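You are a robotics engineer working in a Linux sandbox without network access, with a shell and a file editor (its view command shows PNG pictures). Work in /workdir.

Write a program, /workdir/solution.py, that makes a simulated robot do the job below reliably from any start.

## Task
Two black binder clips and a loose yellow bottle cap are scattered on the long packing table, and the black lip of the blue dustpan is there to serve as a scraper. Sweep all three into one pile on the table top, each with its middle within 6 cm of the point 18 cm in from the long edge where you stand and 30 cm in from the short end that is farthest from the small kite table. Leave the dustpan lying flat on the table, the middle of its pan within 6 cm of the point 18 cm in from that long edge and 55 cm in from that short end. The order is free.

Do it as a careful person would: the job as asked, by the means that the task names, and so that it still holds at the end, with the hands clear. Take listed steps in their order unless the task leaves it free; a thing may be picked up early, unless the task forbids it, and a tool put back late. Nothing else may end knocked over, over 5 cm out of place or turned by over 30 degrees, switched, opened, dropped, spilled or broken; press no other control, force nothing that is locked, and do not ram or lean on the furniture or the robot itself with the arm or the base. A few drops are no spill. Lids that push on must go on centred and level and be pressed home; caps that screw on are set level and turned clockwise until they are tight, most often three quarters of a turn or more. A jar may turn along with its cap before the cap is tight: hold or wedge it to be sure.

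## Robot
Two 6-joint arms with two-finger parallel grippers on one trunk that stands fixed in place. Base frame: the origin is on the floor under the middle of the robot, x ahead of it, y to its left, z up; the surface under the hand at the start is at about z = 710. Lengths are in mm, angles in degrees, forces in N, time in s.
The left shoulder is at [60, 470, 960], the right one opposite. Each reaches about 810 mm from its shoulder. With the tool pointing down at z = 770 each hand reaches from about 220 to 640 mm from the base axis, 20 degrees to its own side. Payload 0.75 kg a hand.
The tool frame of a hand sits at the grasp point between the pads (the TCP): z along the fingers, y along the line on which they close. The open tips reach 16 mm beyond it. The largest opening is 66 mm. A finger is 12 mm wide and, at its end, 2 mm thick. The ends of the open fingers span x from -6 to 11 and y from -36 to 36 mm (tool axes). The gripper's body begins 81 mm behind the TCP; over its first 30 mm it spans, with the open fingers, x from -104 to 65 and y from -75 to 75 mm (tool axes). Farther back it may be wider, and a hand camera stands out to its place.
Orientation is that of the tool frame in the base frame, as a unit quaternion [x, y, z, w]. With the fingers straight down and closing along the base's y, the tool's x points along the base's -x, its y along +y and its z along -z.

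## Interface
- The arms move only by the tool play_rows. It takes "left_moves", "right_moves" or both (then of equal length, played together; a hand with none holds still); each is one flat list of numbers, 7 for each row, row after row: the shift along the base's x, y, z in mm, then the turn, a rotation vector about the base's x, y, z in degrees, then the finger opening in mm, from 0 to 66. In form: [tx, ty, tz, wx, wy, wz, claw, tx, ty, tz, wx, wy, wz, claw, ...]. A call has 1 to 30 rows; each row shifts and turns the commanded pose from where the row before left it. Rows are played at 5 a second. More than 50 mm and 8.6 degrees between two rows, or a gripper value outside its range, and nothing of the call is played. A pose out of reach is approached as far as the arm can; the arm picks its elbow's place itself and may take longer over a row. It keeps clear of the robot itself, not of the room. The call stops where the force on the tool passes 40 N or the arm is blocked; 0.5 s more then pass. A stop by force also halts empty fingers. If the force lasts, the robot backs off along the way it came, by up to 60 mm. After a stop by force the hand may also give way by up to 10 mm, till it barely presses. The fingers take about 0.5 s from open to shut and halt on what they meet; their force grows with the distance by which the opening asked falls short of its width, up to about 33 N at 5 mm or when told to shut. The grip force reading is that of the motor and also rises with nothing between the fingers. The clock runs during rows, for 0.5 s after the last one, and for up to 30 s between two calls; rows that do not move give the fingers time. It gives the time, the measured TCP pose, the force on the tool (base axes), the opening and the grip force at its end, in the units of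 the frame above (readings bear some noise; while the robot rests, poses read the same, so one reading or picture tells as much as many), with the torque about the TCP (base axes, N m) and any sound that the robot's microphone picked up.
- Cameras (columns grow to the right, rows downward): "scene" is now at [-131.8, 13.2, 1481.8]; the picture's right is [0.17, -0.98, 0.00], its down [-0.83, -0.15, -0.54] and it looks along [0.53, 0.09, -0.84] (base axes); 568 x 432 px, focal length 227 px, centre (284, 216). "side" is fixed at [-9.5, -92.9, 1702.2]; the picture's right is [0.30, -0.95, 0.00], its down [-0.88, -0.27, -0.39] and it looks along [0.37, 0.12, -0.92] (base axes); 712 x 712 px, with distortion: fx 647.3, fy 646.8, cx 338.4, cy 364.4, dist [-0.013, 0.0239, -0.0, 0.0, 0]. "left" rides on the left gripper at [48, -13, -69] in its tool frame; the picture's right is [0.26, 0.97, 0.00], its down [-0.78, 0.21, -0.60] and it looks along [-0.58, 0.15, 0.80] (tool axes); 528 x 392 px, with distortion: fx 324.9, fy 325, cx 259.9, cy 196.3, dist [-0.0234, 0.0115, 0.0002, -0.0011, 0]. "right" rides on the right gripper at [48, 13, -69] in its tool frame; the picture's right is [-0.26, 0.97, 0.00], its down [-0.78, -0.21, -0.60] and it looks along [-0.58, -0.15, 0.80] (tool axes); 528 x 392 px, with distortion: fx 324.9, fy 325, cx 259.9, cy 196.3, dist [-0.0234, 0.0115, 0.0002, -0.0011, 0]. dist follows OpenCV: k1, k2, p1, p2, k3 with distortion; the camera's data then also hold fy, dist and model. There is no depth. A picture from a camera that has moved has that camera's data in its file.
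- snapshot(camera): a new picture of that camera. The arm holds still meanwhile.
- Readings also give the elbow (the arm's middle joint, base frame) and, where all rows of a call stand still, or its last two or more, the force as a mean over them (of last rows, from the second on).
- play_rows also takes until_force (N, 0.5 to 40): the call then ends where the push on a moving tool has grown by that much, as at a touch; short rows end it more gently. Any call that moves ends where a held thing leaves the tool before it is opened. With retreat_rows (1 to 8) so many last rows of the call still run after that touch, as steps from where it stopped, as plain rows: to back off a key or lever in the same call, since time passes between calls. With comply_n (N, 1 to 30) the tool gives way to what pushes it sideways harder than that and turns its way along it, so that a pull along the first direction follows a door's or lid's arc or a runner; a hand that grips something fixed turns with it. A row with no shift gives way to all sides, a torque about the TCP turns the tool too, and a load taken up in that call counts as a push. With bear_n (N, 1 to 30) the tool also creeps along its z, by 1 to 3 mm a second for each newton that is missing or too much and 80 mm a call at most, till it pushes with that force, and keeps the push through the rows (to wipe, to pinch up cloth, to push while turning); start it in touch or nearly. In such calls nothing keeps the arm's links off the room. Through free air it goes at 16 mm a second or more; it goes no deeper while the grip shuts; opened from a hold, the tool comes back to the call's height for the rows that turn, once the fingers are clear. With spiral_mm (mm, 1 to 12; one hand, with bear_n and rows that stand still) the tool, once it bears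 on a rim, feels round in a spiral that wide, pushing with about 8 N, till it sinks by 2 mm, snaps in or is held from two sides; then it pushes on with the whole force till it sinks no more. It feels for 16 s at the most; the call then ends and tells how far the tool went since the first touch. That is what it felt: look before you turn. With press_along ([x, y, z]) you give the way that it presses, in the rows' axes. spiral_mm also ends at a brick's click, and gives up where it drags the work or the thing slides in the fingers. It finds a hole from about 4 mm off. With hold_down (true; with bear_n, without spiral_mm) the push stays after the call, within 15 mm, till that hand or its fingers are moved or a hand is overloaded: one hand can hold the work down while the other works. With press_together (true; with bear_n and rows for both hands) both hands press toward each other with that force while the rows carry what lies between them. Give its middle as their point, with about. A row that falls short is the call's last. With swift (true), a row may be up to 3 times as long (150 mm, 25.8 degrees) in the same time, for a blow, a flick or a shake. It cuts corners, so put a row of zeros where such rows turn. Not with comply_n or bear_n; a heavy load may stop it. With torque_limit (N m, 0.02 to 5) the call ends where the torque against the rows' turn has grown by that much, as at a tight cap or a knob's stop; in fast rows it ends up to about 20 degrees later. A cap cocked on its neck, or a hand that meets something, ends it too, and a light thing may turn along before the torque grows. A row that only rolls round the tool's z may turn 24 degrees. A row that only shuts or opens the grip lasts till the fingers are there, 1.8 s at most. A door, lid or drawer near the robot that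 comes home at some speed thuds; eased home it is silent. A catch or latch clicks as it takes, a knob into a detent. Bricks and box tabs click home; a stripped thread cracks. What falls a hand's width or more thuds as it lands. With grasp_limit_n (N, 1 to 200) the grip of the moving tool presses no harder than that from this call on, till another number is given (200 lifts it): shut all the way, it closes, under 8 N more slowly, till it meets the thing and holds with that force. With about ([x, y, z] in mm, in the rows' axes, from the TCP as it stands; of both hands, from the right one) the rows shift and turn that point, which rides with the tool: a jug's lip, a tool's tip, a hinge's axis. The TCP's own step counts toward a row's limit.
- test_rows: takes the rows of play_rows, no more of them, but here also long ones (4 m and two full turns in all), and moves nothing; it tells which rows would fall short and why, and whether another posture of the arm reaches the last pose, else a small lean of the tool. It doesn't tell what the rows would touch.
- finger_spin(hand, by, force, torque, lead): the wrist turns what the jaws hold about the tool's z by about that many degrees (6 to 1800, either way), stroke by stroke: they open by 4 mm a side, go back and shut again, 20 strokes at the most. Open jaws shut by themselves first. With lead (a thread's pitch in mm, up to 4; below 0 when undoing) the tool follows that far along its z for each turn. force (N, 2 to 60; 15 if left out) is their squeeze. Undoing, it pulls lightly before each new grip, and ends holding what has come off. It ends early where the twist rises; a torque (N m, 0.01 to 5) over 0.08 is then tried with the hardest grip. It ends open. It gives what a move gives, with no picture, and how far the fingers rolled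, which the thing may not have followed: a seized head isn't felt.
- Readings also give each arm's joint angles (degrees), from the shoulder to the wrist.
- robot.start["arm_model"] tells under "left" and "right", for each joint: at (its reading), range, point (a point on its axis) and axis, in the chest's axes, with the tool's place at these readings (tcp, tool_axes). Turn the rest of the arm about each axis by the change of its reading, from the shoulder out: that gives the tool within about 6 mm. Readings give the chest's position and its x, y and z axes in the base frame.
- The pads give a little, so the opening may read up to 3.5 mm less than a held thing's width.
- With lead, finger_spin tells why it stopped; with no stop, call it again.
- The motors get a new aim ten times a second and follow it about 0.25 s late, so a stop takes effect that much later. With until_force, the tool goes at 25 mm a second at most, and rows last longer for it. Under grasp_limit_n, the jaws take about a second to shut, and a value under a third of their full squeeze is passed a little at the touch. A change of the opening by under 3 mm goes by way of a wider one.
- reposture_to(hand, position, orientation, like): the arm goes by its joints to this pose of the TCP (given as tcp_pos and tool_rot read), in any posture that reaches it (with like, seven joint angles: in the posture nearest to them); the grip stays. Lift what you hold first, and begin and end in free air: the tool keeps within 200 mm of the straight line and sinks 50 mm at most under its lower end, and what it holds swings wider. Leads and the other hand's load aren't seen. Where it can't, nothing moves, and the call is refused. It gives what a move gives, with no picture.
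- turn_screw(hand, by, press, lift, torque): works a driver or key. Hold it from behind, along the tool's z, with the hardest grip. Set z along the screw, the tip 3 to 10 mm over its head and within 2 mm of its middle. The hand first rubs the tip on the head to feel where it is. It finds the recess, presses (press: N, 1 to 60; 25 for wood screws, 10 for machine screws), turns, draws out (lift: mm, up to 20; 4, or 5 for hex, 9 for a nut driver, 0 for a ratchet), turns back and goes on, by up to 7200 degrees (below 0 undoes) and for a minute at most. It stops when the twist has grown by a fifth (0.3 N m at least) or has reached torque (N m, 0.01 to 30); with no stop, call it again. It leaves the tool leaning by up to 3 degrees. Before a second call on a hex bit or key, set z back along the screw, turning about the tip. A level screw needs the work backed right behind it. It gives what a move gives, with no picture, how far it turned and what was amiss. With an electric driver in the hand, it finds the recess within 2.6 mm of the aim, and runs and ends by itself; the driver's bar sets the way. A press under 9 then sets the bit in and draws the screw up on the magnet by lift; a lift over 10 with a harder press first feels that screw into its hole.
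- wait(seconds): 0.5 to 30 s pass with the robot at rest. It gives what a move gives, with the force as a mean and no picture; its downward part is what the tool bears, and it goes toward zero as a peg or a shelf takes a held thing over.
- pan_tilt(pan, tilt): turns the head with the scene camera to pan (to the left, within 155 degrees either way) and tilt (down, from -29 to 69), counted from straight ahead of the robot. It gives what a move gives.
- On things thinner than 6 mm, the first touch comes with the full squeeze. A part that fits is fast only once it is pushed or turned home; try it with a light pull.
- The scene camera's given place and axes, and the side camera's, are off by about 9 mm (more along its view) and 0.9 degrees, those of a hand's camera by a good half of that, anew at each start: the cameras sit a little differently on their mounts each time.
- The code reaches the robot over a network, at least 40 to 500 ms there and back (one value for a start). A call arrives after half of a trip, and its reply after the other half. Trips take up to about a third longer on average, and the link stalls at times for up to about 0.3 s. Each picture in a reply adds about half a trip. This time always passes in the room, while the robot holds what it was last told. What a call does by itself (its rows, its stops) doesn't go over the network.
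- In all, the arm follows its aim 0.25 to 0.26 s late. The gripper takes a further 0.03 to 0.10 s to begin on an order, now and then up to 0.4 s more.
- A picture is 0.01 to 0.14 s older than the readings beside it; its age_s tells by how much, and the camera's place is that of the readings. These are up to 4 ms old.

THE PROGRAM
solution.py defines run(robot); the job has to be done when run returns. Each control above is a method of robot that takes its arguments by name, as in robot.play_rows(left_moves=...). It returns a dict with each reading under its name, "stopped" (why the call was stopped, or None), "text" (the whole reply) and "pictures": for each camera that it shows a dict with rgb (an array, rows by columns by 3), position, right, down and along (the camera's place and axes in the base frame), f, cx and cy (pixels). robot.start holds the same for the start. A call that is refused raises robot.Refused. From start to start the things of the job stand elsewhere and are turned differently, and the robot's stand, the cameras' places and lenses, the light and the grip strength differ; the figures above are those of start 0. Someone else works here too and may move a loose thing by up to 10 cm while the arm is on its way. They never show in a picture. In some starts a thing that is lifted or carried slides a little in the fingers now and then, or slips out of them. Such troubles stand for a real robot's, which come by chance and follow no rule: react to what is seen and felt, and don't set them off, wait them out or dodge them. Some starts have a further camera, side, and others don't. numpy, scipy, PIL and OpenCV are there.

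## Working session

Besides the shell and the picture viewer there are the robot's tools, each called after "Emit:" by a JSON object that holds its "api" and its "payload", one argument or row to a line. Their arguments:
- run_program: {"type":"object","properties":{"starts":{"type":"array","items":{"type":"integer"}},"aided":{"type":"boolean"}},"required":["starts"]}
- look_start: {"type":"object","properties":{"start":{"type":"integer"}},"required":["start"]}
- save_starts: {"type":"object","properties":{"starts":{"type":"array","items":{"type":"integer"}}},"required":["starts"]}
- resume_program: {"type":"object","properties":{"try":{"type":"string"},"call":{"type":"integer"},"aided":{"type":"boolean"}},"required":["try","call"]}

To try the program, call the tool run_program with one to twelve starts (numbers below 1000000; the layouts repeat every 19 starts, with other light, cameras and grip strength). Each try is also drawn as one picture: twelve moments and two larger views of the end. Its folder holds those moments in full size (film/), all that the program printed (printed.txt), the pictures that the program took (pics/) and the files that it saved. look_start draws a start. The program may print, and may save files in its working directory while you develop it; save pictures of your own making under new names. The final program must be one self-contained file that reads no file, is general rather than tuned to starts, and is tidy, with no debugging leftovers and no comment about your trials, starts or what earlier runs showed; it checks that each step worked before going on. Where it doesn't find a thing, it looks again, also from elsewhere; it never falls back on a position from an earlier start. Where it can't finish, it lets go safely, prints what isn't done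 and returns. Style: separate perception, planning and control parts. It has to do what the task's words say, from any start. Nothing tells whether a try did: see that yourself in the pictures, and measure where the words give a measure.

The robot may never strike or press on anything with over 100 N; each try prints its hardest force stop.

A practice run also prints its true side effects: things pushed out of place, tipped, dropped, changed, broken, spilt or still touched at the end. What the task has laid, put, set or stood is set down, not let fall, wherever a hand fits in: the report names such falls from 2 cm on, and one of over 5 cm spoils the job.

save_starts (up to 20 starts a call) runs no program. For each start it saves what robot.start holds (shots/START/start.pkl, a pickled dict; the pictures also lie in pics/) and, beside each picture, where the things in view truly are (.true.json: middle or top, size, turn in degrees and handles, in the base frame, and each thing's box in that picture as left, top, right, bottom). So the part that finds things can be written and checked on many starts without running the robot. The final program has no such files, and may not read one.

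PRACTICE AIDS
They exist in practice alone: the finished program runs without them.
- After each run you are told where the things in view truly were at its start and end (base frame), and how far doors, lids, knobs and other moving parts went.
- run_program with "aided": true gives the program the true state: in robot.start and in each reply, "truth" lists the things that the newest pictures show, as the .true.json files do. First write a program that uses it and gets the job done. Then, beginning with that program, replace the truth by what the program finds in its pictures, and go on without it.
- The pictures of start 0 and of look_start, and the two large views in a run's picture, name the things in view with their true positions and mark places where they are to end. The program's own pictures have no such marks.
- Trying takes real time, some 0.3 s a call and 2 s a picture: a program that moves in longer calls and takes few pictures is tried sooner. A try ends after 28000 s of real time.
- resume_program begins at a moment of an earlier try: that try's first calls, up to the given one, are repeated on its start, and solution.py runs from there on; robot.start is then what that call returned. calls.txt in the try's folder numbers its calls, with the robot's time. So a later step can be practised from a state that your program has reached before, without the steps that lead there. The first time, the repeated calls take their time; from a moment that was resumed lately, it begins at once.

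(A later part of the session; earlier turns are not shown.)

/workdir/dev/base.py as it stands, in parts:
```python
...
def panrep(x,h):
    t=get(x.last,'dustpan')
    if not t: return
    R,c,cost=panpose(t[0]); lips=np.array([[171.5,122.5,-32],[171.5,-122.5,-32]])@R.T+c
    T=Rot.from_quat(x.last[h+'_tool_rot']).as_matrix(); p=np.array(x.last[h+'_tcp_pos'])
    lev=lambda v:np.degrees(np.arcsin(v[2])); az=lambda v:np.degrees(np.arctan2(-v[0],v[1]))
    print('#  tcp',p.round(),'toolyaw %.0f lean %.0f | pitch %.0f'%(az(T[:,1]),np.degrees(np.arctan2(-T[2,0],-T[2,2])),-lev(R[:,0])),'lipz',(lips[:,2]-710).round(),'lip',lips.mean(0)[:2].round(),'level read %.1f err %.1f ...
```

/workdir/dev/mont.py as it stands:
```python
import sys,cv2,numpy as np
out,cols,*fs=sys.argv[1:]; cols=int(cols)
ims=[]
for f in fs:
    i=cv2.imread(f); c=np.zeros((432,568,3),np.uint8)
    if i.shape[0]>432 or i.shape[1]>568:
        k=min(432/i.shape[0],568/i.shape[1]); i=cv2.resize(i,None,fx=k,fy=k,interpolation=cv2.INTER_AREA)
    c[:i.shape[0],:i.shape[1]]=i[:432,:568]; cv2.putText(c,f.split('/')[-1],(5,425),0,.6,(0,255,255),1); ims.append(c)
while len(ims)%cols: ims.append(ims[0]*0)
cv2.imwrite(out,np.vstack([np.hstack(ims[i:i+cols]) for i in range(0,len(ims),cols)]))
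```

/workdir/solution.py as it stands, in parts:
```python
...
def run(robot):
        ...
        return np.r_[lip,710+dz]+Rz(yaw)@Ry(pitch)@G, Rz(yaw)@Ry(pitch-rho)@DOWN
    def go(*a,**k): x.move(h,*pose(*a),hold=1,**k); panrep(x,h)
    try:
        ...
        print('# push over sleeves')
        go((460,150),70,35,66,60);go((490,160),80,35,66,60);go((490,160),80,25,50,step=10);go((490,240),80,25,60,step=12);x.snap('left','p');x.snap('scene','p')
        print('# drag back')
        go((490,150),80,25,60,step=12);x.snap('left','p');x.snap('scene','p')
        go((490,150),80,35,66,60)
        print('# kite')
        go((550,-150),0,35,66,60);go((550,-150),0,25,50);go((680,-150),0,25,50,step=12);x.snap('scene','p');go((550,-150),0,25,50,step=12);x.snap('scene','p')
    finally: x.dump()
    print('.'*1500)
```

```bash
cd /workdir/runs/; for d in $(ls -dt * | head -1); do echo $d;  grep "^#\|sleeve" $d/printed.txt | sed 's/grip in pan/g/; s/toolyaw/y/; s/level read/lv/; s/\.0\([],]\)/\1/g; s/\.\([] ]\)/\1/g'; cd $d/pics;  python3 /workdir/dev/mont.py /workdir/pics/a.png 3 $(ls *.png | tail -n +6 | head -14 | grep -v XX| sed -n '1,3p;5,6p;9,13p') $(ls *.png | tail -2); done
```

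```text
005_start5
#  tcp [ 390 -377  756] y 88 lean 0 | pitch 0 lipz [-0  0] lip [ 400 -130] lv 0.2 err -0.2 yawerr -0.1 g [-76   0  46] op 65.9 c0.2 [([340, 313, 718], 0), ([509, 136, 718], 0), ([320, 30, 717], 0)]
#  tcp [ 389 -378  755] y 88 lean 0 | pitch 0 lipz [ 0 -0] lip [ 400 -130] lv 0.2 err -0.2 yawerr -0.5 g [-77  -0  45] op 21.7 c0.3 [([340, 313, 718], 0), ([509, 136, 718], 0), ([320, 30, 717], 0)]
#  tcp [ 382 -358  814] y 88 lean 15 | pitch 0 lipz [-0 -0] lip [ 384 -120] lv 3.3 err -3.3 yawerr 0.8 g [-67  -2 104] op 0.2 c0.1 [([340, 313, 718], 0), ([509, 136, 718], 0), ([320, 30, 717], 0)]
#  tcp [ 381 -358  815] y 88 lean 15 | pitch 0 lipz [-0 -0] lip [ 384 -120] lv 3.3 err -3.3 yawerr 0.7 g [-67  -2 105] op 0.2 c0.1 [([340, 313, 718], 0), ([509, 136, 718], 0), ([320, 30, 717], 0)]
#  tcp [ 378 -357  865] y 88 lean 21 | pitch 0 lipz [-0 -0] lip [ 384 -120] lv 4.7 err -4.7 yawerr 0.6 g [-66   2 155] op 0.2 c0.1 [([340, 313, 718], 0), ([509, 136, 718], 0), ([320, 30, 717], 0)]
# push cap
#  tcp [ 226 -234  862] y 70 lean 20 | pitch 0 lipz [-0 -0] lip [ 384 -120] lv 3.2 err -3.2 yawerr 18.7 g [ 55 156 153] op 0.2 c0.1 [([340, 313, 718], 0), ([509, 136, 718], 0), ([320, 30, 717], 0)]
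#  tcp [ 220 -248  801] y 70 lean 10 | pitch 0 lipz [-0 -0] lip [ 384 -120] lv 3.1 err -3.1 yawerr 19.4 g [ 40 162  91] op 0.2 c0.1 [([340, 313, 718], 0), ([509, 136, 718], 0), ([320, 30, 717], 0)]
#  tcp [ 262 -183  800] y 70 lean 10 | pitch 0 lipz [-0 -0] lip [ 384 -120] lv 2.5 err -2.5 yawerr 18.9 g [106 121  90] op 0.2 c0.1 [([340, 313, 718], 0), ([509, 136, 718], 0), ([320, 30, 717], 0)]
#  tcp [ 306 -123  799] y 70 lean 10 | pitch 0 lipz [-0 -0] lip [ 384 -120] lv 2.5 err -2.5 yawerr 18.8 g [167  78  89] op 0.2 c0.1 [([340, 313, 718], 0), ([509, 136, 718], 0), ([320, 30, 717], 0)]
#  tcp [ 294 -144  788] y 70 lean 8 | pitch 0 lipz [-0 -0] lip [ 384 -120] lv 3.1 err -3.1 yawerr 19.0 g [146  90  78] op 0.2 c0.1 [([340, 313, 718], 0), ([509, 136, 718], 0), ([320, 30, 717], 0)]
#  tcp [318 -84 912] y 70 lean 5 | pitch 0 lipz [-0 -0] lip [ 384 -120] lv 3.0 err -3.0 yawerr 19.4 g [206  67 202] op 0.2 c0.1 [([340, 313, 718], 0), ([509, 136, 718], 0), ([320, 30, 717], 0)]
# drag clip over sleeves
#  tcp [391  36 914] y 28 lean 5 | pitch 0 lipz [-0 -0] lip [ 384 -120] lv 1.9 err -1.9 yawerr 60.7 g [327  -5 204] op 0.2 c0.1 [([340, 313, 718], 0), ([509, 136, 718], 0), ([320, 30, 717], 0)]
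#  tcp [375  34 854] y 28 lean -4 | pitch 0 lipz [-0 -0] lip [ 384 -120] lv 4.7 err -4.7 yawerr 61.5 g [325  12 144] op 0.2 c0.1 [([340, 313, 718], 0), ([509, 136, 718], 0), ([320, 30, 717], 0)]
#  tcp [313  21 821] y 27 lean -7 | pitch 0 lipz [-0 -0] lip [ 384 -120] lv 2.8 err -2.8 yawerr 61.8 g [311  74 111] op 0.2 c0.1 [([340, 313, 718], 0), ([509, 136, 718], 0), ([320, 30, 717], 0)]
#  tcp [254  17 824] y 27 lean -7 | pitch 0 lipz [-0 -0] lip [ 384 -120] lv 2.8 err -2.8 yawerr 61.7 g [305 132 114] op 0.2 c0.1 [([340, 313, 718], 0), ([509, 136, 718], 0), ([320, 30, 717], 0)]
#  tcp [272  19 837] y 27 lean -6 | pitch 0 lipz [-0 -0] lip [ 384 -120] lv 3.7 err -3.7 yawerr 62.0 g [308 114 127] op 0.2 c0.1 [([340, 313, 718], 0), ([509, 136, 718], 0), ([320, 30, 717], 0)]
#  tcp [291  22 892] y 28 lean 3 | pitch 0 lipz [-0 -0] lip [ 384 -120] lv 0.6 err -0.6 yawerr 61.0 g [312  96 182] op 0.2 c0.1 [([340, 313, 718], 0), ([509, 136, 718], 0), ([320, 30, 717], 0)]
# push over sleeves
#  tcp [366 -93 875] y 83 lean 14 | pitch 0 lipz [-0 -0] lip [ 384 -120] lv 1.6 err -1.6 yawerr 5.8 g [198  18 165] op 0.2 c0.1 [([340, 313, 718], 0), ([509, 136, 718], 0), ([320, 30, 717], 0)]
#  tcp [426 -90 890] y 93 lean 15 | pitch 0 lipz [-0 -0] lip [ 384 -120] lv 0.7 err -0.7 yawerr -4.1 g [202 -41 180] op 0.2 c0.1 [([340, 313, 718], 0), ([509, 136, 718], 0), ([320, 30, 717], 0)]
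#  tcp [ 422 -117  801] y 93 lean 10 | pitch 0 lipz [-0 -0] lip [ 384 -120] lv 1.7 err -1.7 yawerr -4.2 g [175 -38  91] op 0.2 c0.1 [([340, 313, 718], 0), ([509, 136, 718], 0), ([320, 30, 717], 0)]
#  tcp [420 -42 796] y 93 lean 19 | pitch 0 lipz [-0 -0] lip [ 384 -120] lv 0.0 err -0.0 yawerr -4.1 g [249 -35  86] op 0.2 c0.1 [([340, 313, 718], 0), ([509, 136, 718], 0), ([320, 30, 717], 0)]
# drag back
#  tcp [ 417 -131  781] y 93 lean 18 | pitch 0 lipz [-0 -0] lip [ 384 -120] lv 1.4 err -1.4 yawerr -4.3 g [161 -33  71] op 0.2 c0.1 [([340, 313, 718], 0), ([509, 136, 718], 0), ([320, 30, 717], 0)]
#  tcp [ 424 -104  869] y 93 lean 14 | pitch 0 lipz [-0 -0] lip [ 384 -120] lv 2.5 err -2.5 yawerr -4.1 g [188 -40 159] op 0.2 c0.1 [([340, 313, 718], 0), ([509, 136, 718], 0), ([320, 30, 717], 0)]
# kite
#  tcp [ 342 -224  884] y 13 lean 15 | pitch 0 lipz [-0 -0] lip [ 384 -120] lv -0.7 err 0.7 yawerr 75.6 g [ 66  40 174] op 0.2 c0.1 [([340, 313, 718], 0), ([509, 136, 718], 0), ([320, 30, 717], 0)]
#  tcp [ 315 -224  803] y 13 lean 10 | pitch 0 lipz [-0 -0] lip [ 384 -120] lv 1.2 err -1.2 yawerr 75.8 g [65 67 93] op 0.2 c0.1 [([340, 313, 718], 0), ([509, 136, 718], 0), ([320, 30, 717], 0)]
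#  tcp [ 440 -226  799] y 13 lean 10 | pitch 0 lipz [-0 -0] lip [ 384 -120] lv 1.3 err -1.3 yawerr 75.9 g [ 66 -58  89] op 0.2 c0.1 [([340, 313, 718], 0), ([509, 136, 718], 0), ([320, 30, 717], 0)]
#  tcp [ 311 -229  792] y 13 lean 9 | pitch 0 lipz [-0 -0] lip [ 384 -120] lv 0.4 err -0.4 yawerr 76.0 g [61 71 82] op 0.2 c0.1 [([340, 313, 718], 0), ([509, 136, 718], 0), ([320, 30, 717], 0)]
```

View /workdir/pics/a.png

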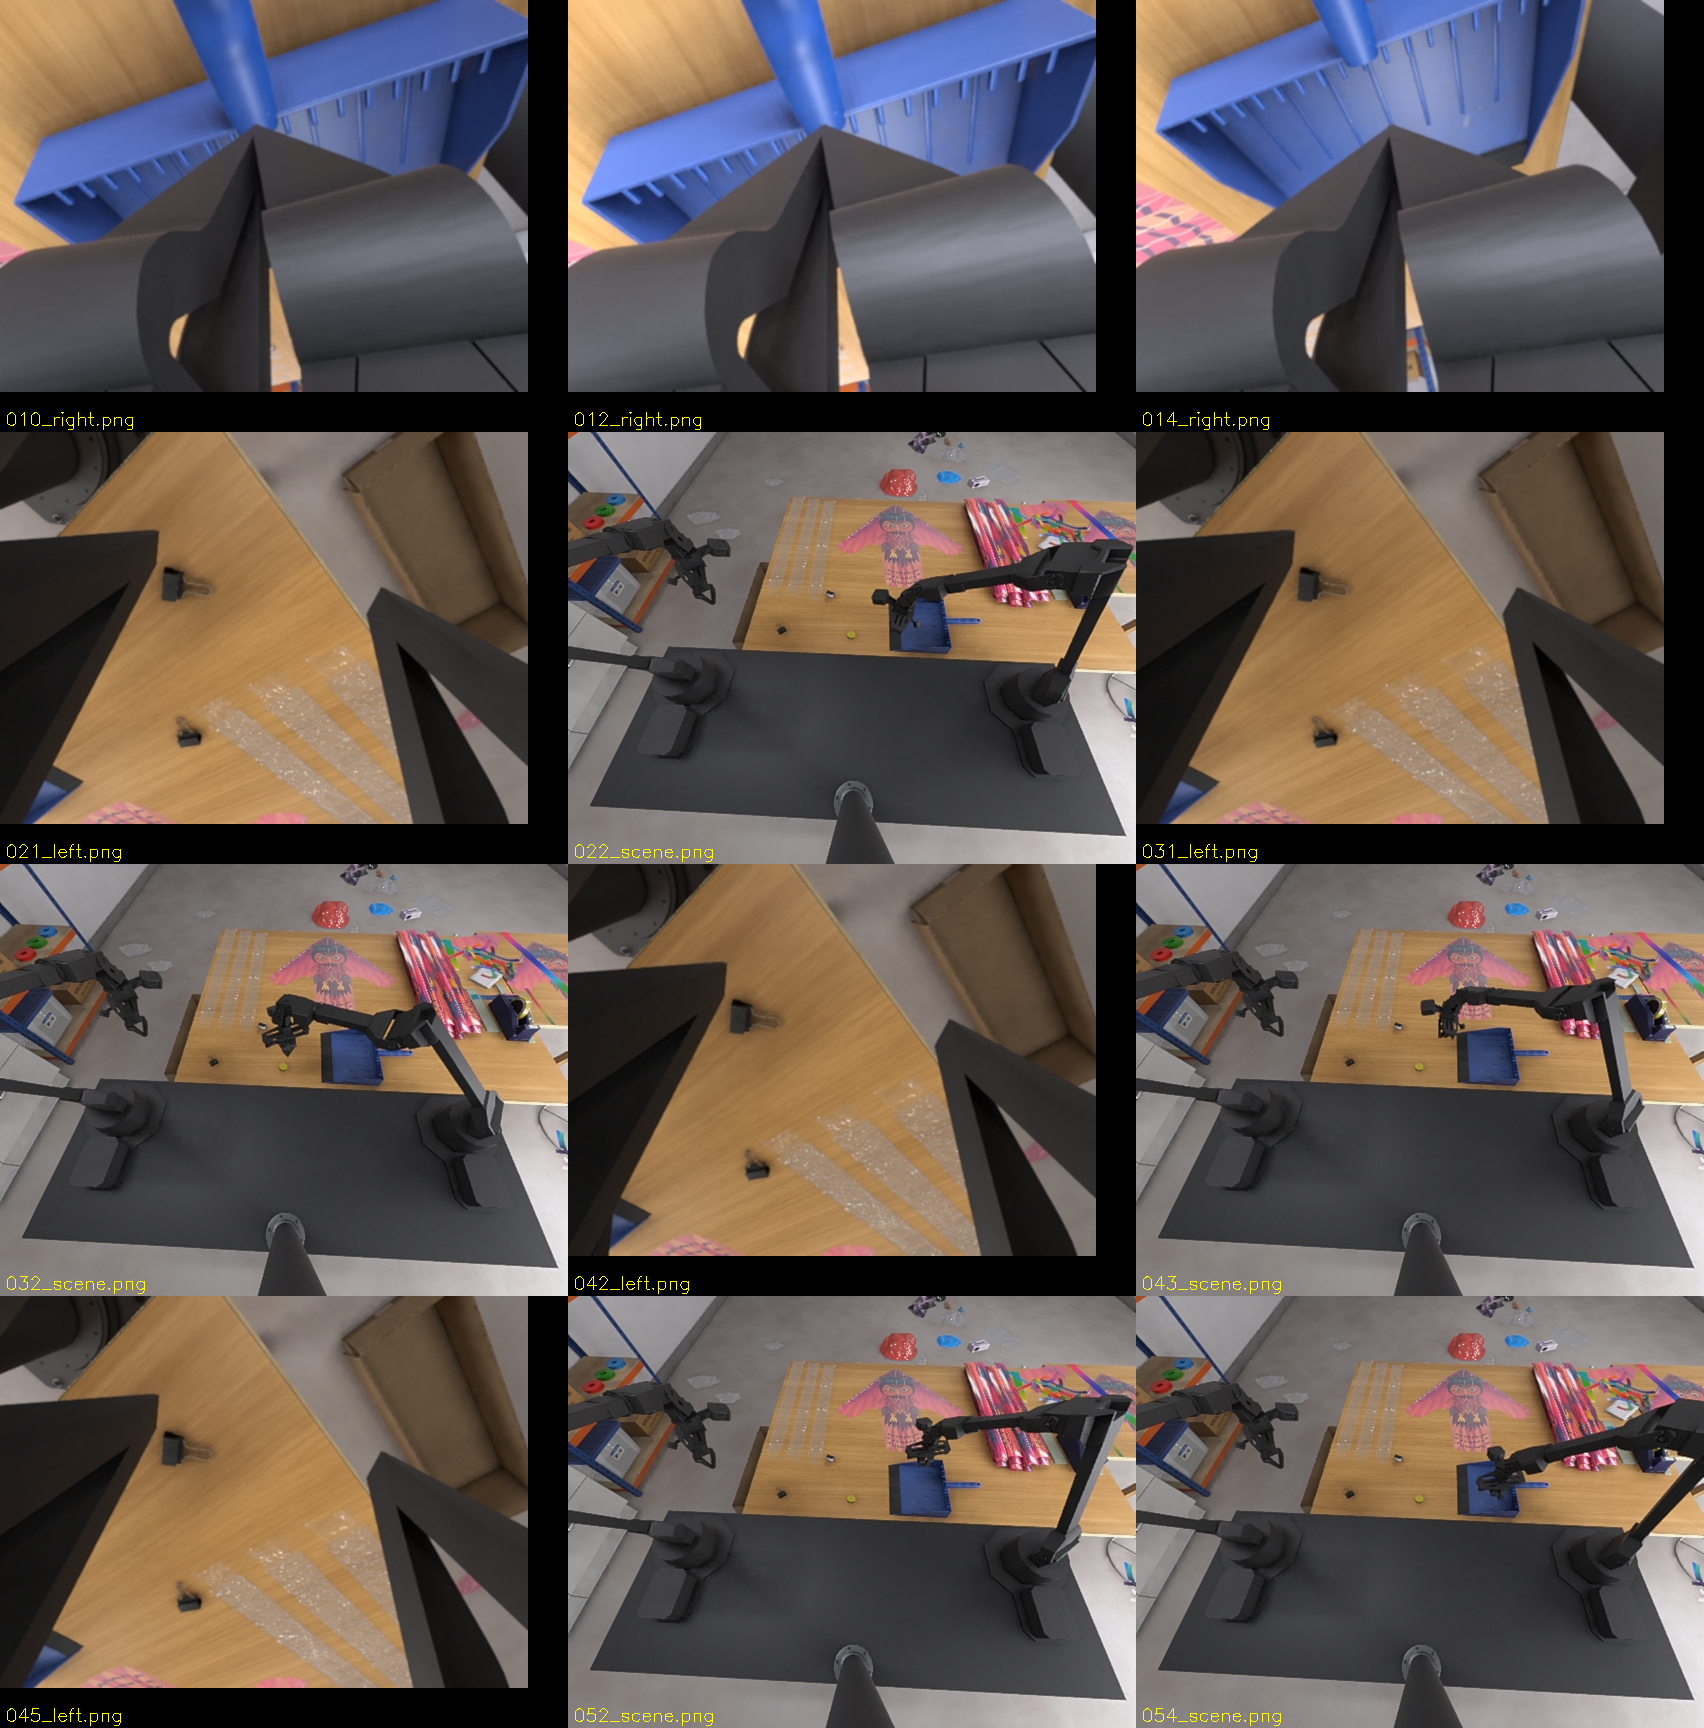

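```bash
cd /workdir/runs/005_start5; grep "^mv" printed.txt | sed -n 4,7p | cut -c1-400; head -12 calls.txt | cut -c1-200
```

```text
mv t 10.2 cmd [ 390. -377.  746.] err [-0.8 -0.2  8.6] [ 0.6  1.2 -0.2] F [3.9, 0.7, 8.5] T [-0.05, 0.46, -0.06] op 21.7 20.5 q [15.6, 24.8, 0.0, 122.4, 0.3, 32.9, -72.6] None []
mv t 12.7 cmd [ 390. -356.  820.] err [-8.6 -1.3 -5.2] [0.2 3.3 0.2] F [-1.2, 0.8, -10.0] T [-0.15, -0.41, -0.04] op 0.2 16.1 q [10.3, 15.8, 0.0, 123.0, 22.6, 43.6, -94.3] None []
mv t 13.8 cmd [ 391. -320.  875.] err [-10.  -37.3 -59.7] [-14.8   3.8   0.7] F [-0.9, -0.6, 1.3] T [0.11, 0.33, 0.05] op 0.2 15.6 q [10.3, 15.7, 0.0, 122.9, 22.5, 43.7, -94.2] stopped in row 1 (right hand): the held thing left the tool; the commanded pose is now the measured one []
mv t 16.0 cmd [ 391. -320.  935.] err [-13.6 -37.1 -69.4] [-15.    5.2   1. ] F [-0.4, 0.2, -9.7] T [-0.14, -0.38, -0.14] op 0.2 15.6 q [7.1, 9.1, 0.0, 121.5, 26.7, 54.0, -97.3] None []
1 2.2 s play_rows
2 2.3 s snapshot
3 5.7 s play_rows
4 7.5 s play_rows
5 8.3 s play_rows
6 10.2 s play_rows
7 12.7 s play_rows
8 12.9 s snapshot
9 13.8 s play_rows
10 13.9 s snapshot
11 16.0 s play_rows
12 16.2 s snapshot
```

```bash
cd /workdir; sed -i "s/    print('.'\*1500)/    print('\\\\n'.join([' ']*900)+'end')/; s/x.move(h,\*pose(\*a),hold=1,\*\*k); panrep(x,h)/x.move(h,*pose(*a),hold=1,**k); panrep(x,h); assert x.last['right_opening']>5/" solution.py; tail -3 solution.py
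```

```text
        go((550,-150),0,35,66,60);go((550,-150),0,25,50);go((680,-150),0,25,50,step=12);x.snap('scene','p');go((550,-150),0,25,50,step=12);x.snap('scene','p')
    finally: x.dump()
    print('\n'.join([' ']*900)+'end')
```

Emit:
{"api": "run_program", "payload": {
  "starts": [5,24,43],
  "aided": true
}}

```text
start 5: the program ran to its end; ended at 68 s after 47 calls; force stops 0; side effects: dustpan is still touched; picture: runs/006_start5/film.png
truly, at the start (base frame, mm): binder clip middle [340.0, 313.0, 718.0], turned -51.0 degrees; packing table front top [350.0, -310.0, 710.0], turned -90.0 degrees; binder clip middle [509.0, 136.0, 718.0], turned 68.0 degrees; lid middle [320.0, 30.0, 717.0], turned -90.0 degrees; dustpan middle [393.0, -301.0, 742.0], turned 88.0 degrees
truly, at the end (base frame, mm): binder clip middle [340.0, 313.0, 718.0], turned -51.0 degrees; packing table front top [350.0, -310.0, 710.0], turned -90.0 degrees; binder clip middle [405.0, 69.0, 718.0], turned 108.0 degrees; lid middle [320.0, 30.0, 717.0], turned -90.0 degrees; dustpan middle [397.0, -179.0, 812.0], turned 15.0 degrees
aw 16 lean 24 | pitch 24 lipz [0. 5.] lip [ 536. -143.] level read -1.3 err 0.2 yawerr -1.0 grip in pan [-95.   3.  35.] op 20.2 c0.2 [([340.0, 313.0, 718.0], 0), ([405.0, 69.0, 718.0], 0), ([320.0, 30.0, 717.0], 0)]
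     scene p binder clip {'centre': [340.0, 313.0, 718.0], 'yaw': -51.0, 'tilt': 0, 'foot_top_z': [710.0, 727.0]}
     scene p binder clip {'centre': [405.0, 69.0, 718.0], 'yaw': 108.0, 'tilt': 0, 'foot_top_z': [710.0, 727.0]}
     scene p lid {'centre': [320.0, 30.0, 717.0], 'yaw': -90.0, 'tilt': 0, 'foot_top_z': [710.0, 724.0]}
     scene p dustpan {'centre': [397.0, -179.0, 812.0], 'yaw': 15.0, 'tilt': 24, 'foot_top_z': [710.0, 913.0], 'handles': [[299.0, -204.0, 876.0]]}
 
 
 
 
 
 
 
 
 
 
 
 
 
 
 
 
 
 
 
 
 
 
 
 
 
 
 
 
 
 
 
 
 
 
 
 
 
 
 
 
 
 
 
 
 
 
 
 
 
 
 
 
 
 
 
 
 
 
 
 
 
 
 
 
 
 
 
 
 
 
 
 
 
 
 
 
 
 
 
 
 
 
 
 
 
 
 
 
 
 
 
 
 
 
 
 
 
 
 
 
 
 
 
 
 
 
 
 
 
 
 
 
 
 
 
 
 
 
 
 
 
 
 
 
 
 
 
 
 
 
 
 
 
 
 
 
 
 
 
 
 
 
 
 
 
 
 
 
 
 
 
 
 
 
 
 
 
 
 
 
 
 
 
 
 
 
 
 
 
 
 
 
 
 
 
 
 
 
 
 
 
 
 
 
 
 
 
 
 
 
 
 
 
 
 
 
 
 
 
 
 
 
 
 
 
 
 
 
 
 
 
 
 
 
 
 
 
 
 
 
 
 
 
 
 
 
 
 
 
 
 
 
 
 
 
 
 
 
 
 
 
 
 
 
 
 
 
 
 
 
 
 
 
 
 
 
 
 
 
 
 
 
 
 
 
 
 
 
 
 
 
 
 
 
 
 
 
 
 
 
 
 
 
 
 
 
 
 
 
 
 
 
 
 
 
 
 
 
 
 
 
 
 
 
 
 
 
 
 
 
 
 
 
 
 
 
 
 
 
 
 
 
 
 
 
 
 
 
 
 
 
 
 
 
 
 
 
 
 
 
 
 
 
 
 
 
 
 
 
 
 
 
 
 
 
 
 
 
 
 
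 
 
 
 
 
 
 
 
 
 
 
 
 
 
 
 
 
 
 
 
 
 
 
 
 
 
 
 
 
 
 
 
 
 
 
 
 
 
 
 
 
 
 
 
 
 
 
 
 
 
 
 
 
 
 
 
 
 
 
 
 
 
 
 
 
 
 
 
 
 
 
 
 
 
 
 
 
 
 
 
 
 
 
 
 
 
 
 
 
 
 
 
 
 
 
 
 
 
 
 
 
 
 
 
 
 
 
 
 
 
 
 
 
 
 
 
 
 
 
 
 
 
 
 
 
 
 
 
 
 
 
 
 
 
 
 
 
 
 
 
 
 
 
 
 
 
 
 
 
 
 
 
 
 
 
 
 
 
 
 
 
 
 
 
 
 
 
 
 
 
 
 
 
 
 
 
 
 
 
 
 
 
 
 
 
 
 
 
 
 
 
 
 
 
 
 
 
 
 
 
 
 
 
 
 
 
 
 
 
 
 
 
 
 
 
 
 
 
 
 
 
 
 
 
 
 
 
 
 
 
 
 
 
 
 
 
 
 
 
 
 
 
 
 
 
 
 
 
 
 
 
 
 
 
 
 
 
 
 
 
 
 
 
 
 
 
 
 
 
 
 
 
 
 
 
 
 
 
 
 
 
 
 
 
 
 
 
 
 
 
 
 
 
 
 
 
 
 
 
 
 
 
 
 
 
 
 
 
 
 
 
 
 
 
 
 
 
 
 
 
 
 
 
 
 
 
 
 
 
 
 
 
 
 
 
 
 
 
 
 
 
 
 
 
 
 
 
 
 
 
 
 
 
 
 
 
 
 
 
 
 
 
 
 
 
 
 
 
 
 
 
 
 
 
 
 
 
 
 
 
 
 
 
 
 
 
 
 
 
 
 
 
 
 
 
 
 
 
 
 
 
 
 
 
 
 
 
 
 
 
 
 
 
 
 
 
 
 
 
 
 
 
 
 
 
 
 
 
 
 
 
 
 
 
 
 
 
 
 
 
 
 
 
 
 
 
 
 
 
 
 
 
 
 
 
 
 
 
 
 
 
 
 
 
 
 
 
 
 
 
 
 
 
 
 
 
 
 
 
 
 
 
 
 
 
 
 
 
 
 
 
 
 
 
 
 
 
 
 
 
 
 
 
 
 
 
 
 
 
 
 
 
 
 
 
 
 
 
 
 
 
 
 
 
 
 
 
 
 
 
 
 
 
 
 
 
 
 
 
 end

start 24: the program ran to its end; ended at 63 s after 47 calls; force stops 0; side effects: dustpan is still touched; picture: runs/006_start24/film.png
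truly, at the start (base frame, mm): binder clip middle [340.0, 313.0, 718.0], turned -51.0 degrees; packing table front top [350.0, -310.0, 710.0], turned -90.0 degrees; binder clip middle [509.0, 136.0, 718.0], turned 68.0 degrees; lid middle [320.0, 30.0, 717.0], turned -90.0 degrees; dustpan middle [393.0, -301.0, 742.0], turned 88.0 degrees
truly, at the end (base frame, mm): binder clip middle [340.0, 313.0, 718.0], turned -51.0 degrees; packing table front top [350.0, -310.0, 710.0], turned -90.0 degrees; binder clip middle [397.0, 50.0, 718.0], turned 86.0 degrees; lid middle [320.0, 30.0, 717.0], turned -90.0 degrees; dustpan middle [390.0, -181.0, 810.0], turned 14.0 degrees
w 16 lean 24 | pitch 24 lipz [ 2. -1.] lip [ 529. -146.] level read -1.2 err 1.8 yawerr -2.5 grip in pan [-88.   2.  42.] op 21.8 c0.0 [([340.0, 313.0, 718.0], 0), ([397.0, 50.0, 718.0], 0), ([320.0, 30.0, 717.0], 0)]
     scene p binder clip {'centre': [340.0, 313.0, 718.0], 'yaw': -51.0, 'tilt': 0, 'foot_top_z': [710.0, 727.0]}
     scene p binder clip {'centre': [397.0, 50.0, 718.0], 'yaw': 86.0, 'tilt': 0, 'foot_top_z': [710.0, 727.0]}
     scene p lid {'centre': [320.0, 30.0, 717.0], 'yaw': -90.0, 'tilt': 0, 'foot_top_z': [710.0, 724.0]}
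     scene p dustpan {'centre': [390.0, -181.0, 810.0], 'yaw': 14.0, 'tilt': 24, 'foot_top_z': [710.0, 911.0], 'handles': [[292.0, -206.0, 874.0]]}
 
 
 
 
 
 
 
 
 
 
 
 
 
 
 
 
 
 
 
 
 
 
 
 
 
 
 
 
 
 
 
 
 
 
 
 
 
 
 
 
 
 
 
 
 
 
 
 
 
 
 
 
 
 
 
 
 
 
 
 
 
 
 
 
 
 
 
 
 
 
 
 
 
 
 
 
 
 
 
 
 
 
 
 
 
 
 
 
 
 
 
 
 
 
 
 
 
 
 
 
 
 
 
 
 
 
 
 
 
 
 
 
 
 
 
 
 
 
 
 
 
 
 
 
 
 
 
 
 
 
 
 
 
 
 
 
 
 
 
 
 
 
 
 
 
 
 
 
 
 
 
 
 
 
 
 
 
 
 
 
 
 
 
 
 
 
 
 
 
 
 
 
 
 
 
 
 
 
 
 
 
 
 
 
 
 
 
 
 
 
 
 
 
 
 
 
 
 
 
 
 
 
 
 
 
 
 
 
 
 
 
 
 
 
 
 
 
 
 
 
 
 
 
 
 
 
 
 
 
 
 
 
 
 
 
 
 
 
 
 
 
 
 
 
 
 
 
 
 
 
 
 
 
 
 
 
 
 
 
 
 
 
 
 
 
 
 
 
 
 
 
 
 
 
 
 
 
 
 
 
 
 
 
 
 
 
 
 
 
 
 
 
 
 
 
 
 
 
 
 
 
 
 
 
 
 
 
 
 
 
 
 
 
 
 
 
 
 
 
 
 
 
 
 
 
 
 
 
 
 
 
 
 
 
 
 
 
 
 
 
 
 
 
 
 
 
 
 
 
 
 
 
 
 
 
 
 
 
 
 
 
 
 
 
 
 
 
 
 
 
 
 
 
 
 
 
 
 
 
 
 
 
 
 
 
 
 
 
 
 
 
 
 
 
 
 
 
 
 
 
 
 
 
 
 
 
 
 
 
 
 
 
 
 
 
 
 
 
 
 
 
 
 
 
 
 
 
 
 
 
 
 
 
 
 
 
 
 
 
 
 
 
 
 
 
 
 
 
 
 
 
 
 
 
 
 
 
 
 
 
 
 
 
 
 
 
 
 
 
 
 
 
 
 
 
 
 
 
 
 
 
 
 
 
 
 
 
 
 
 
 
 
 
 
 
 
 
 
 
 
 
 
 
 
 
 
 
 
 
 
 
 
 
 
 
 
 
 
 
 
 
 
 
 
 
 
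 
 
 
 
 
 
 
 
 
 
 
 
 
 
 
 
 
 
 
 
 
 
 
 
 
 
 
 
 
 
 
 
 
 
 
 
 
 
 
 
 
 
 
 
 
 
 
 
 
 
 
 
 
 
 
 
 
 
 
 
 
 
 
 
 
 
 
 
 
 
 
 
 
 
 
 
 
 
 
 
 
 
 
 
 
 
 
 
 
 
 
 
 
 
 
 
 
 
 
 
 
 
 
 
 
 
 
 
 
 
 
 
 
 
 
 
 
 
 
 
 
 
 
 
 
 
 
 
 
 
 
 
 
 
 
 
 
 
 
 
 
 
 
 
 
 
 
 
 
 
 
 
 
 
 
 
 
 
 
 
 
 
 
 
 
 
 
 
 
 
 
 
 
 
 
 
 
 
 
 
 
 
 
 
 
 
 
 
 
 
 
 
 
 
 
 
 
 
 
 
 
 
 
 
 
 
 
 
 
 
 
 
 
 
 
 
 
 
 
 
 
 
 
 
 
 
 
 
 
 
 
 
 
 
 
 
 
 
 
 
 
 
 
 
 
 
 
 
 
 
 
 
 
 
 
 
 
 
 
 
 
 
 
 
 
 
 
 
 
 
 
 
 
 
 
 
 
 
 
 
 
 
 
 
 
 
 
 
 
 
 
 
 
 
 
 
 
 
 
 
 
 
 
 
 
 
 
 
 
 
 
 
 
 
 
 
 
 
 
 
 
 
 
 
 
 
 
 
 
 
 
 
 
 
 
 
 
 
 
 
 
 
 
 
 
 
 
 
 
 
 
 
 
 
 
 
 
 
 
 
 
 
 
 
 
 
 
 
 
 
 
 
 
 end

start 43: the program ran to its end; ended at 74 s after 47 calls; force stops 0; side effects: dustpan is still touched; picture: runs/006_start43/film.png
truly, at the start (base frame, mm): binder clip middle [340.0, 313.0, 718.0], turned -51.0 degrees; packing table front top [350.0, -310.0, 710.0], turned -90.0 degrees; binder clip middle [509.0, 136.0, 718.0], turned 68.0 degrees; lid middle [320.0, 30.0, 717.0], turned -90.0 degrees; dustpan middle [393.0, -301.0, 742.0], turned 88.0 degrees
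truly, at the end (base frame, mm): binder clip middle [340.0, 313.0, 718.0], turned -51.0 degrees; packing table front top [350.0, -310.0, 710.0], turned -90.0 degrees; binder clip middle [404.0, 62.0, 718.0], turned 117.0 degrees; lid middle [320.0, 30.0, 717.0], turned -90.0 degrees; dustpan middle [392.0, -180.0, 810.0], turned 13.0 degrees
w 15 lean 24 | pitch 23 lipz [1. 7.] lip [ 535. -148.] level read -1.3 err -0.1 yawerr -1.4 grip in pan [-89.   3.  42.] op 21.6 c0.0 [([340.0, 313.0, 718.0], 0), ([404.0, 62.0, 718.0], 0), ([320.0, 30.0, 717.0], 0)]
     scene p binder clip {'centre': [340.0, 313.0, 718.0], 'yaw': -51.0, 'tilt': 0, 'foot_top_z': [710.0, 727.0]}
     scene p binder clip {'centre': [404.0, 62.0, 718.0], 'yaw': 117.0, 'tilt': 0, 'foot_top_z': [710.0, 727.0]}
     scene p lid {'centre': [320.0, 30.0, 717.0], 'yaw': -90.0, 'tilt': 0, 'foot_top_z': [710.0, 724.0]}
     scene p dustpan {'centre': [392.0, -180.0, 810.0], 'yaw': 13.0, 'tilt': 23, 'foot_top_z': [710.0, 909.0], 'handles': [[293.0, -203.0, 872.0]]}
 
 
 
 
 
 
 
 
 
 
 
 
 
 
 
 
 
 
 
 
 
 
 
 
 
 
 
 
 
 
 
 
 
 
 
 
 
 
 
 
 
 
 
 
 
 
 
 
 
 
 
 
 
 
 
 
 
 
 
 
 
 
 
 
 
 
 
 
 
 
 
 
 
 
 
 
 
 
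 
 
 
 
 
 
 
 
 
 
 
 
 
 
 
 
 
 
 
 
 
 
 
 
 
 
 
 
 
 
 
 
 
 
 
 
 
 
 
 
 
 
 
 
 
 
 
 
 
 
 
 
 
 
 
 
 
 
 
 
 
 
 
 
 
 
 
 
 
 
 
 
 
 
 
 
 
 
 
 
 
 
 
 
 
 
 
 
 
 
 
 
 
 
 
 
 
 
 
 
 
 
 
 
 
 
 
 
 
 
 
 
 
 
 
 
 
 
 
 
 
 
 
 
 
 
 
 
 
 
 
 
 
 
 
 
 
 
 
 
 
 
 
 
 
 
 
 
 
 
 
 
 
 
 
 
 
 
 
 
 
 
 
 
 
 
 
 
 
 
 
 
 
 
 
 
 
 
 
 
 
 
 
 
 
 
 
 
 
 
 
 
 
 
 
 
 
 
 
 
 
 
 
 
 
 
 
 
 
 
 
 
 
 
 
 
 
 
 
 
 
 
 
 
 
 
 
 
 
 
 
 
 
 
 
 
 
 
 
 
 
 
 
 
 
 
 
 
 
 
 
 
 
 
 
 
 
 
 
 
 
 
 
 
 
 
 
 
 
 
 
 
 
 
 
 
 
 
 
 
 
 
 
 
 
 
 
 
 
 
 
 
 
 
 
 
 
 
 
 
 
 
 
 
 
 
 
 
 
 
 
 
 
 
 
 
 
 
 
 
 
 
 
 
 
 
 
 
 
 
 
 
 
 
 
 
 
 
 
 
 
 
 
 
 
 
 
 
 
 
 
 
 
 
 
 
 
 
 
 
 
 
 
 
 
 
 
 
 
 
 
 
 
 
 
 
 
 
 
 
 
 
 
 
 
 
 
 
 
 
 
 
 
 
 
 
 
 
 
 
 
 
 
 
 
 
 
 
 
 
 
 
 
 
 
 
 
 
 
 
 
 
 
 
 
 
 
 
 
 
 
 
 
 
 
 
 
 
 
 
 
 
 
 
 
 
 
 
 
 
 
 
 
 
 
 
 
 
 
 
 
 
 
 
 
 
 
 
 
 
 
 
 
 
 
 
 
 
 
 
 
 
 
 
 
 
 
 
 
 
 
 
 
 
 
 
 
 
 
 
 
 
 
 
 
 
 
 
 
 
 
 
 
 
 
 
 
 
 
 
 
 
 
 
 
 
 
 
 
 
 
 
 
 
 
 
 
 
 
 
 
 
 
 
 
 
 
 
 
 
 
 
 
 
 
 
 
 
 
 
 
 
 
 
 
 
 
 
 
 
 
 
 
 
 
 
 
 
 
 
 
 
 
 
 
 
 
 
 
 
 
 
 
 
 
 
 
 
 
 
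 
 
 
 
 
 
 
 
 
 
 
 
 
 
 
 
 
 
 
 
 
 
 
 
 
 
 
 
 
 
 
 
 
 
 
 
 
 
 
 
 
 
 
 
 
 
 
 
 
 
 
 
 
 
 
 
 
 
 
 
 
 
 
 
 
 
 
 
 
 
 
 
 
 
 
 
 
 
 
 
 
 
 
 
 
 
 
 
 
 
 
 
 
 
 
 
 
 
 
 
 
 
 
 
 
 
 
 
 
 
 
 
 
 
 
 
 
 
 
 
 
 
 
 
 
 
 
 
 
 
 
 
 
 
 
 
 
 
 
 
 
 
 
 
 
 
 
 
 
 
 
 
 
 
 
 
 
 
 
 
 
 
 
 
 
 
 
 
 
 
 
 
 
 
 
 
 
 
 
 
 
 
 
 
 
 
 
 
 
 
 
 
 
 
 
 
 
 
 
 
 
 
 
 
 
 
 
 
 
 
 
 
 
 
 
 
 
 
 
 
 
 end
```

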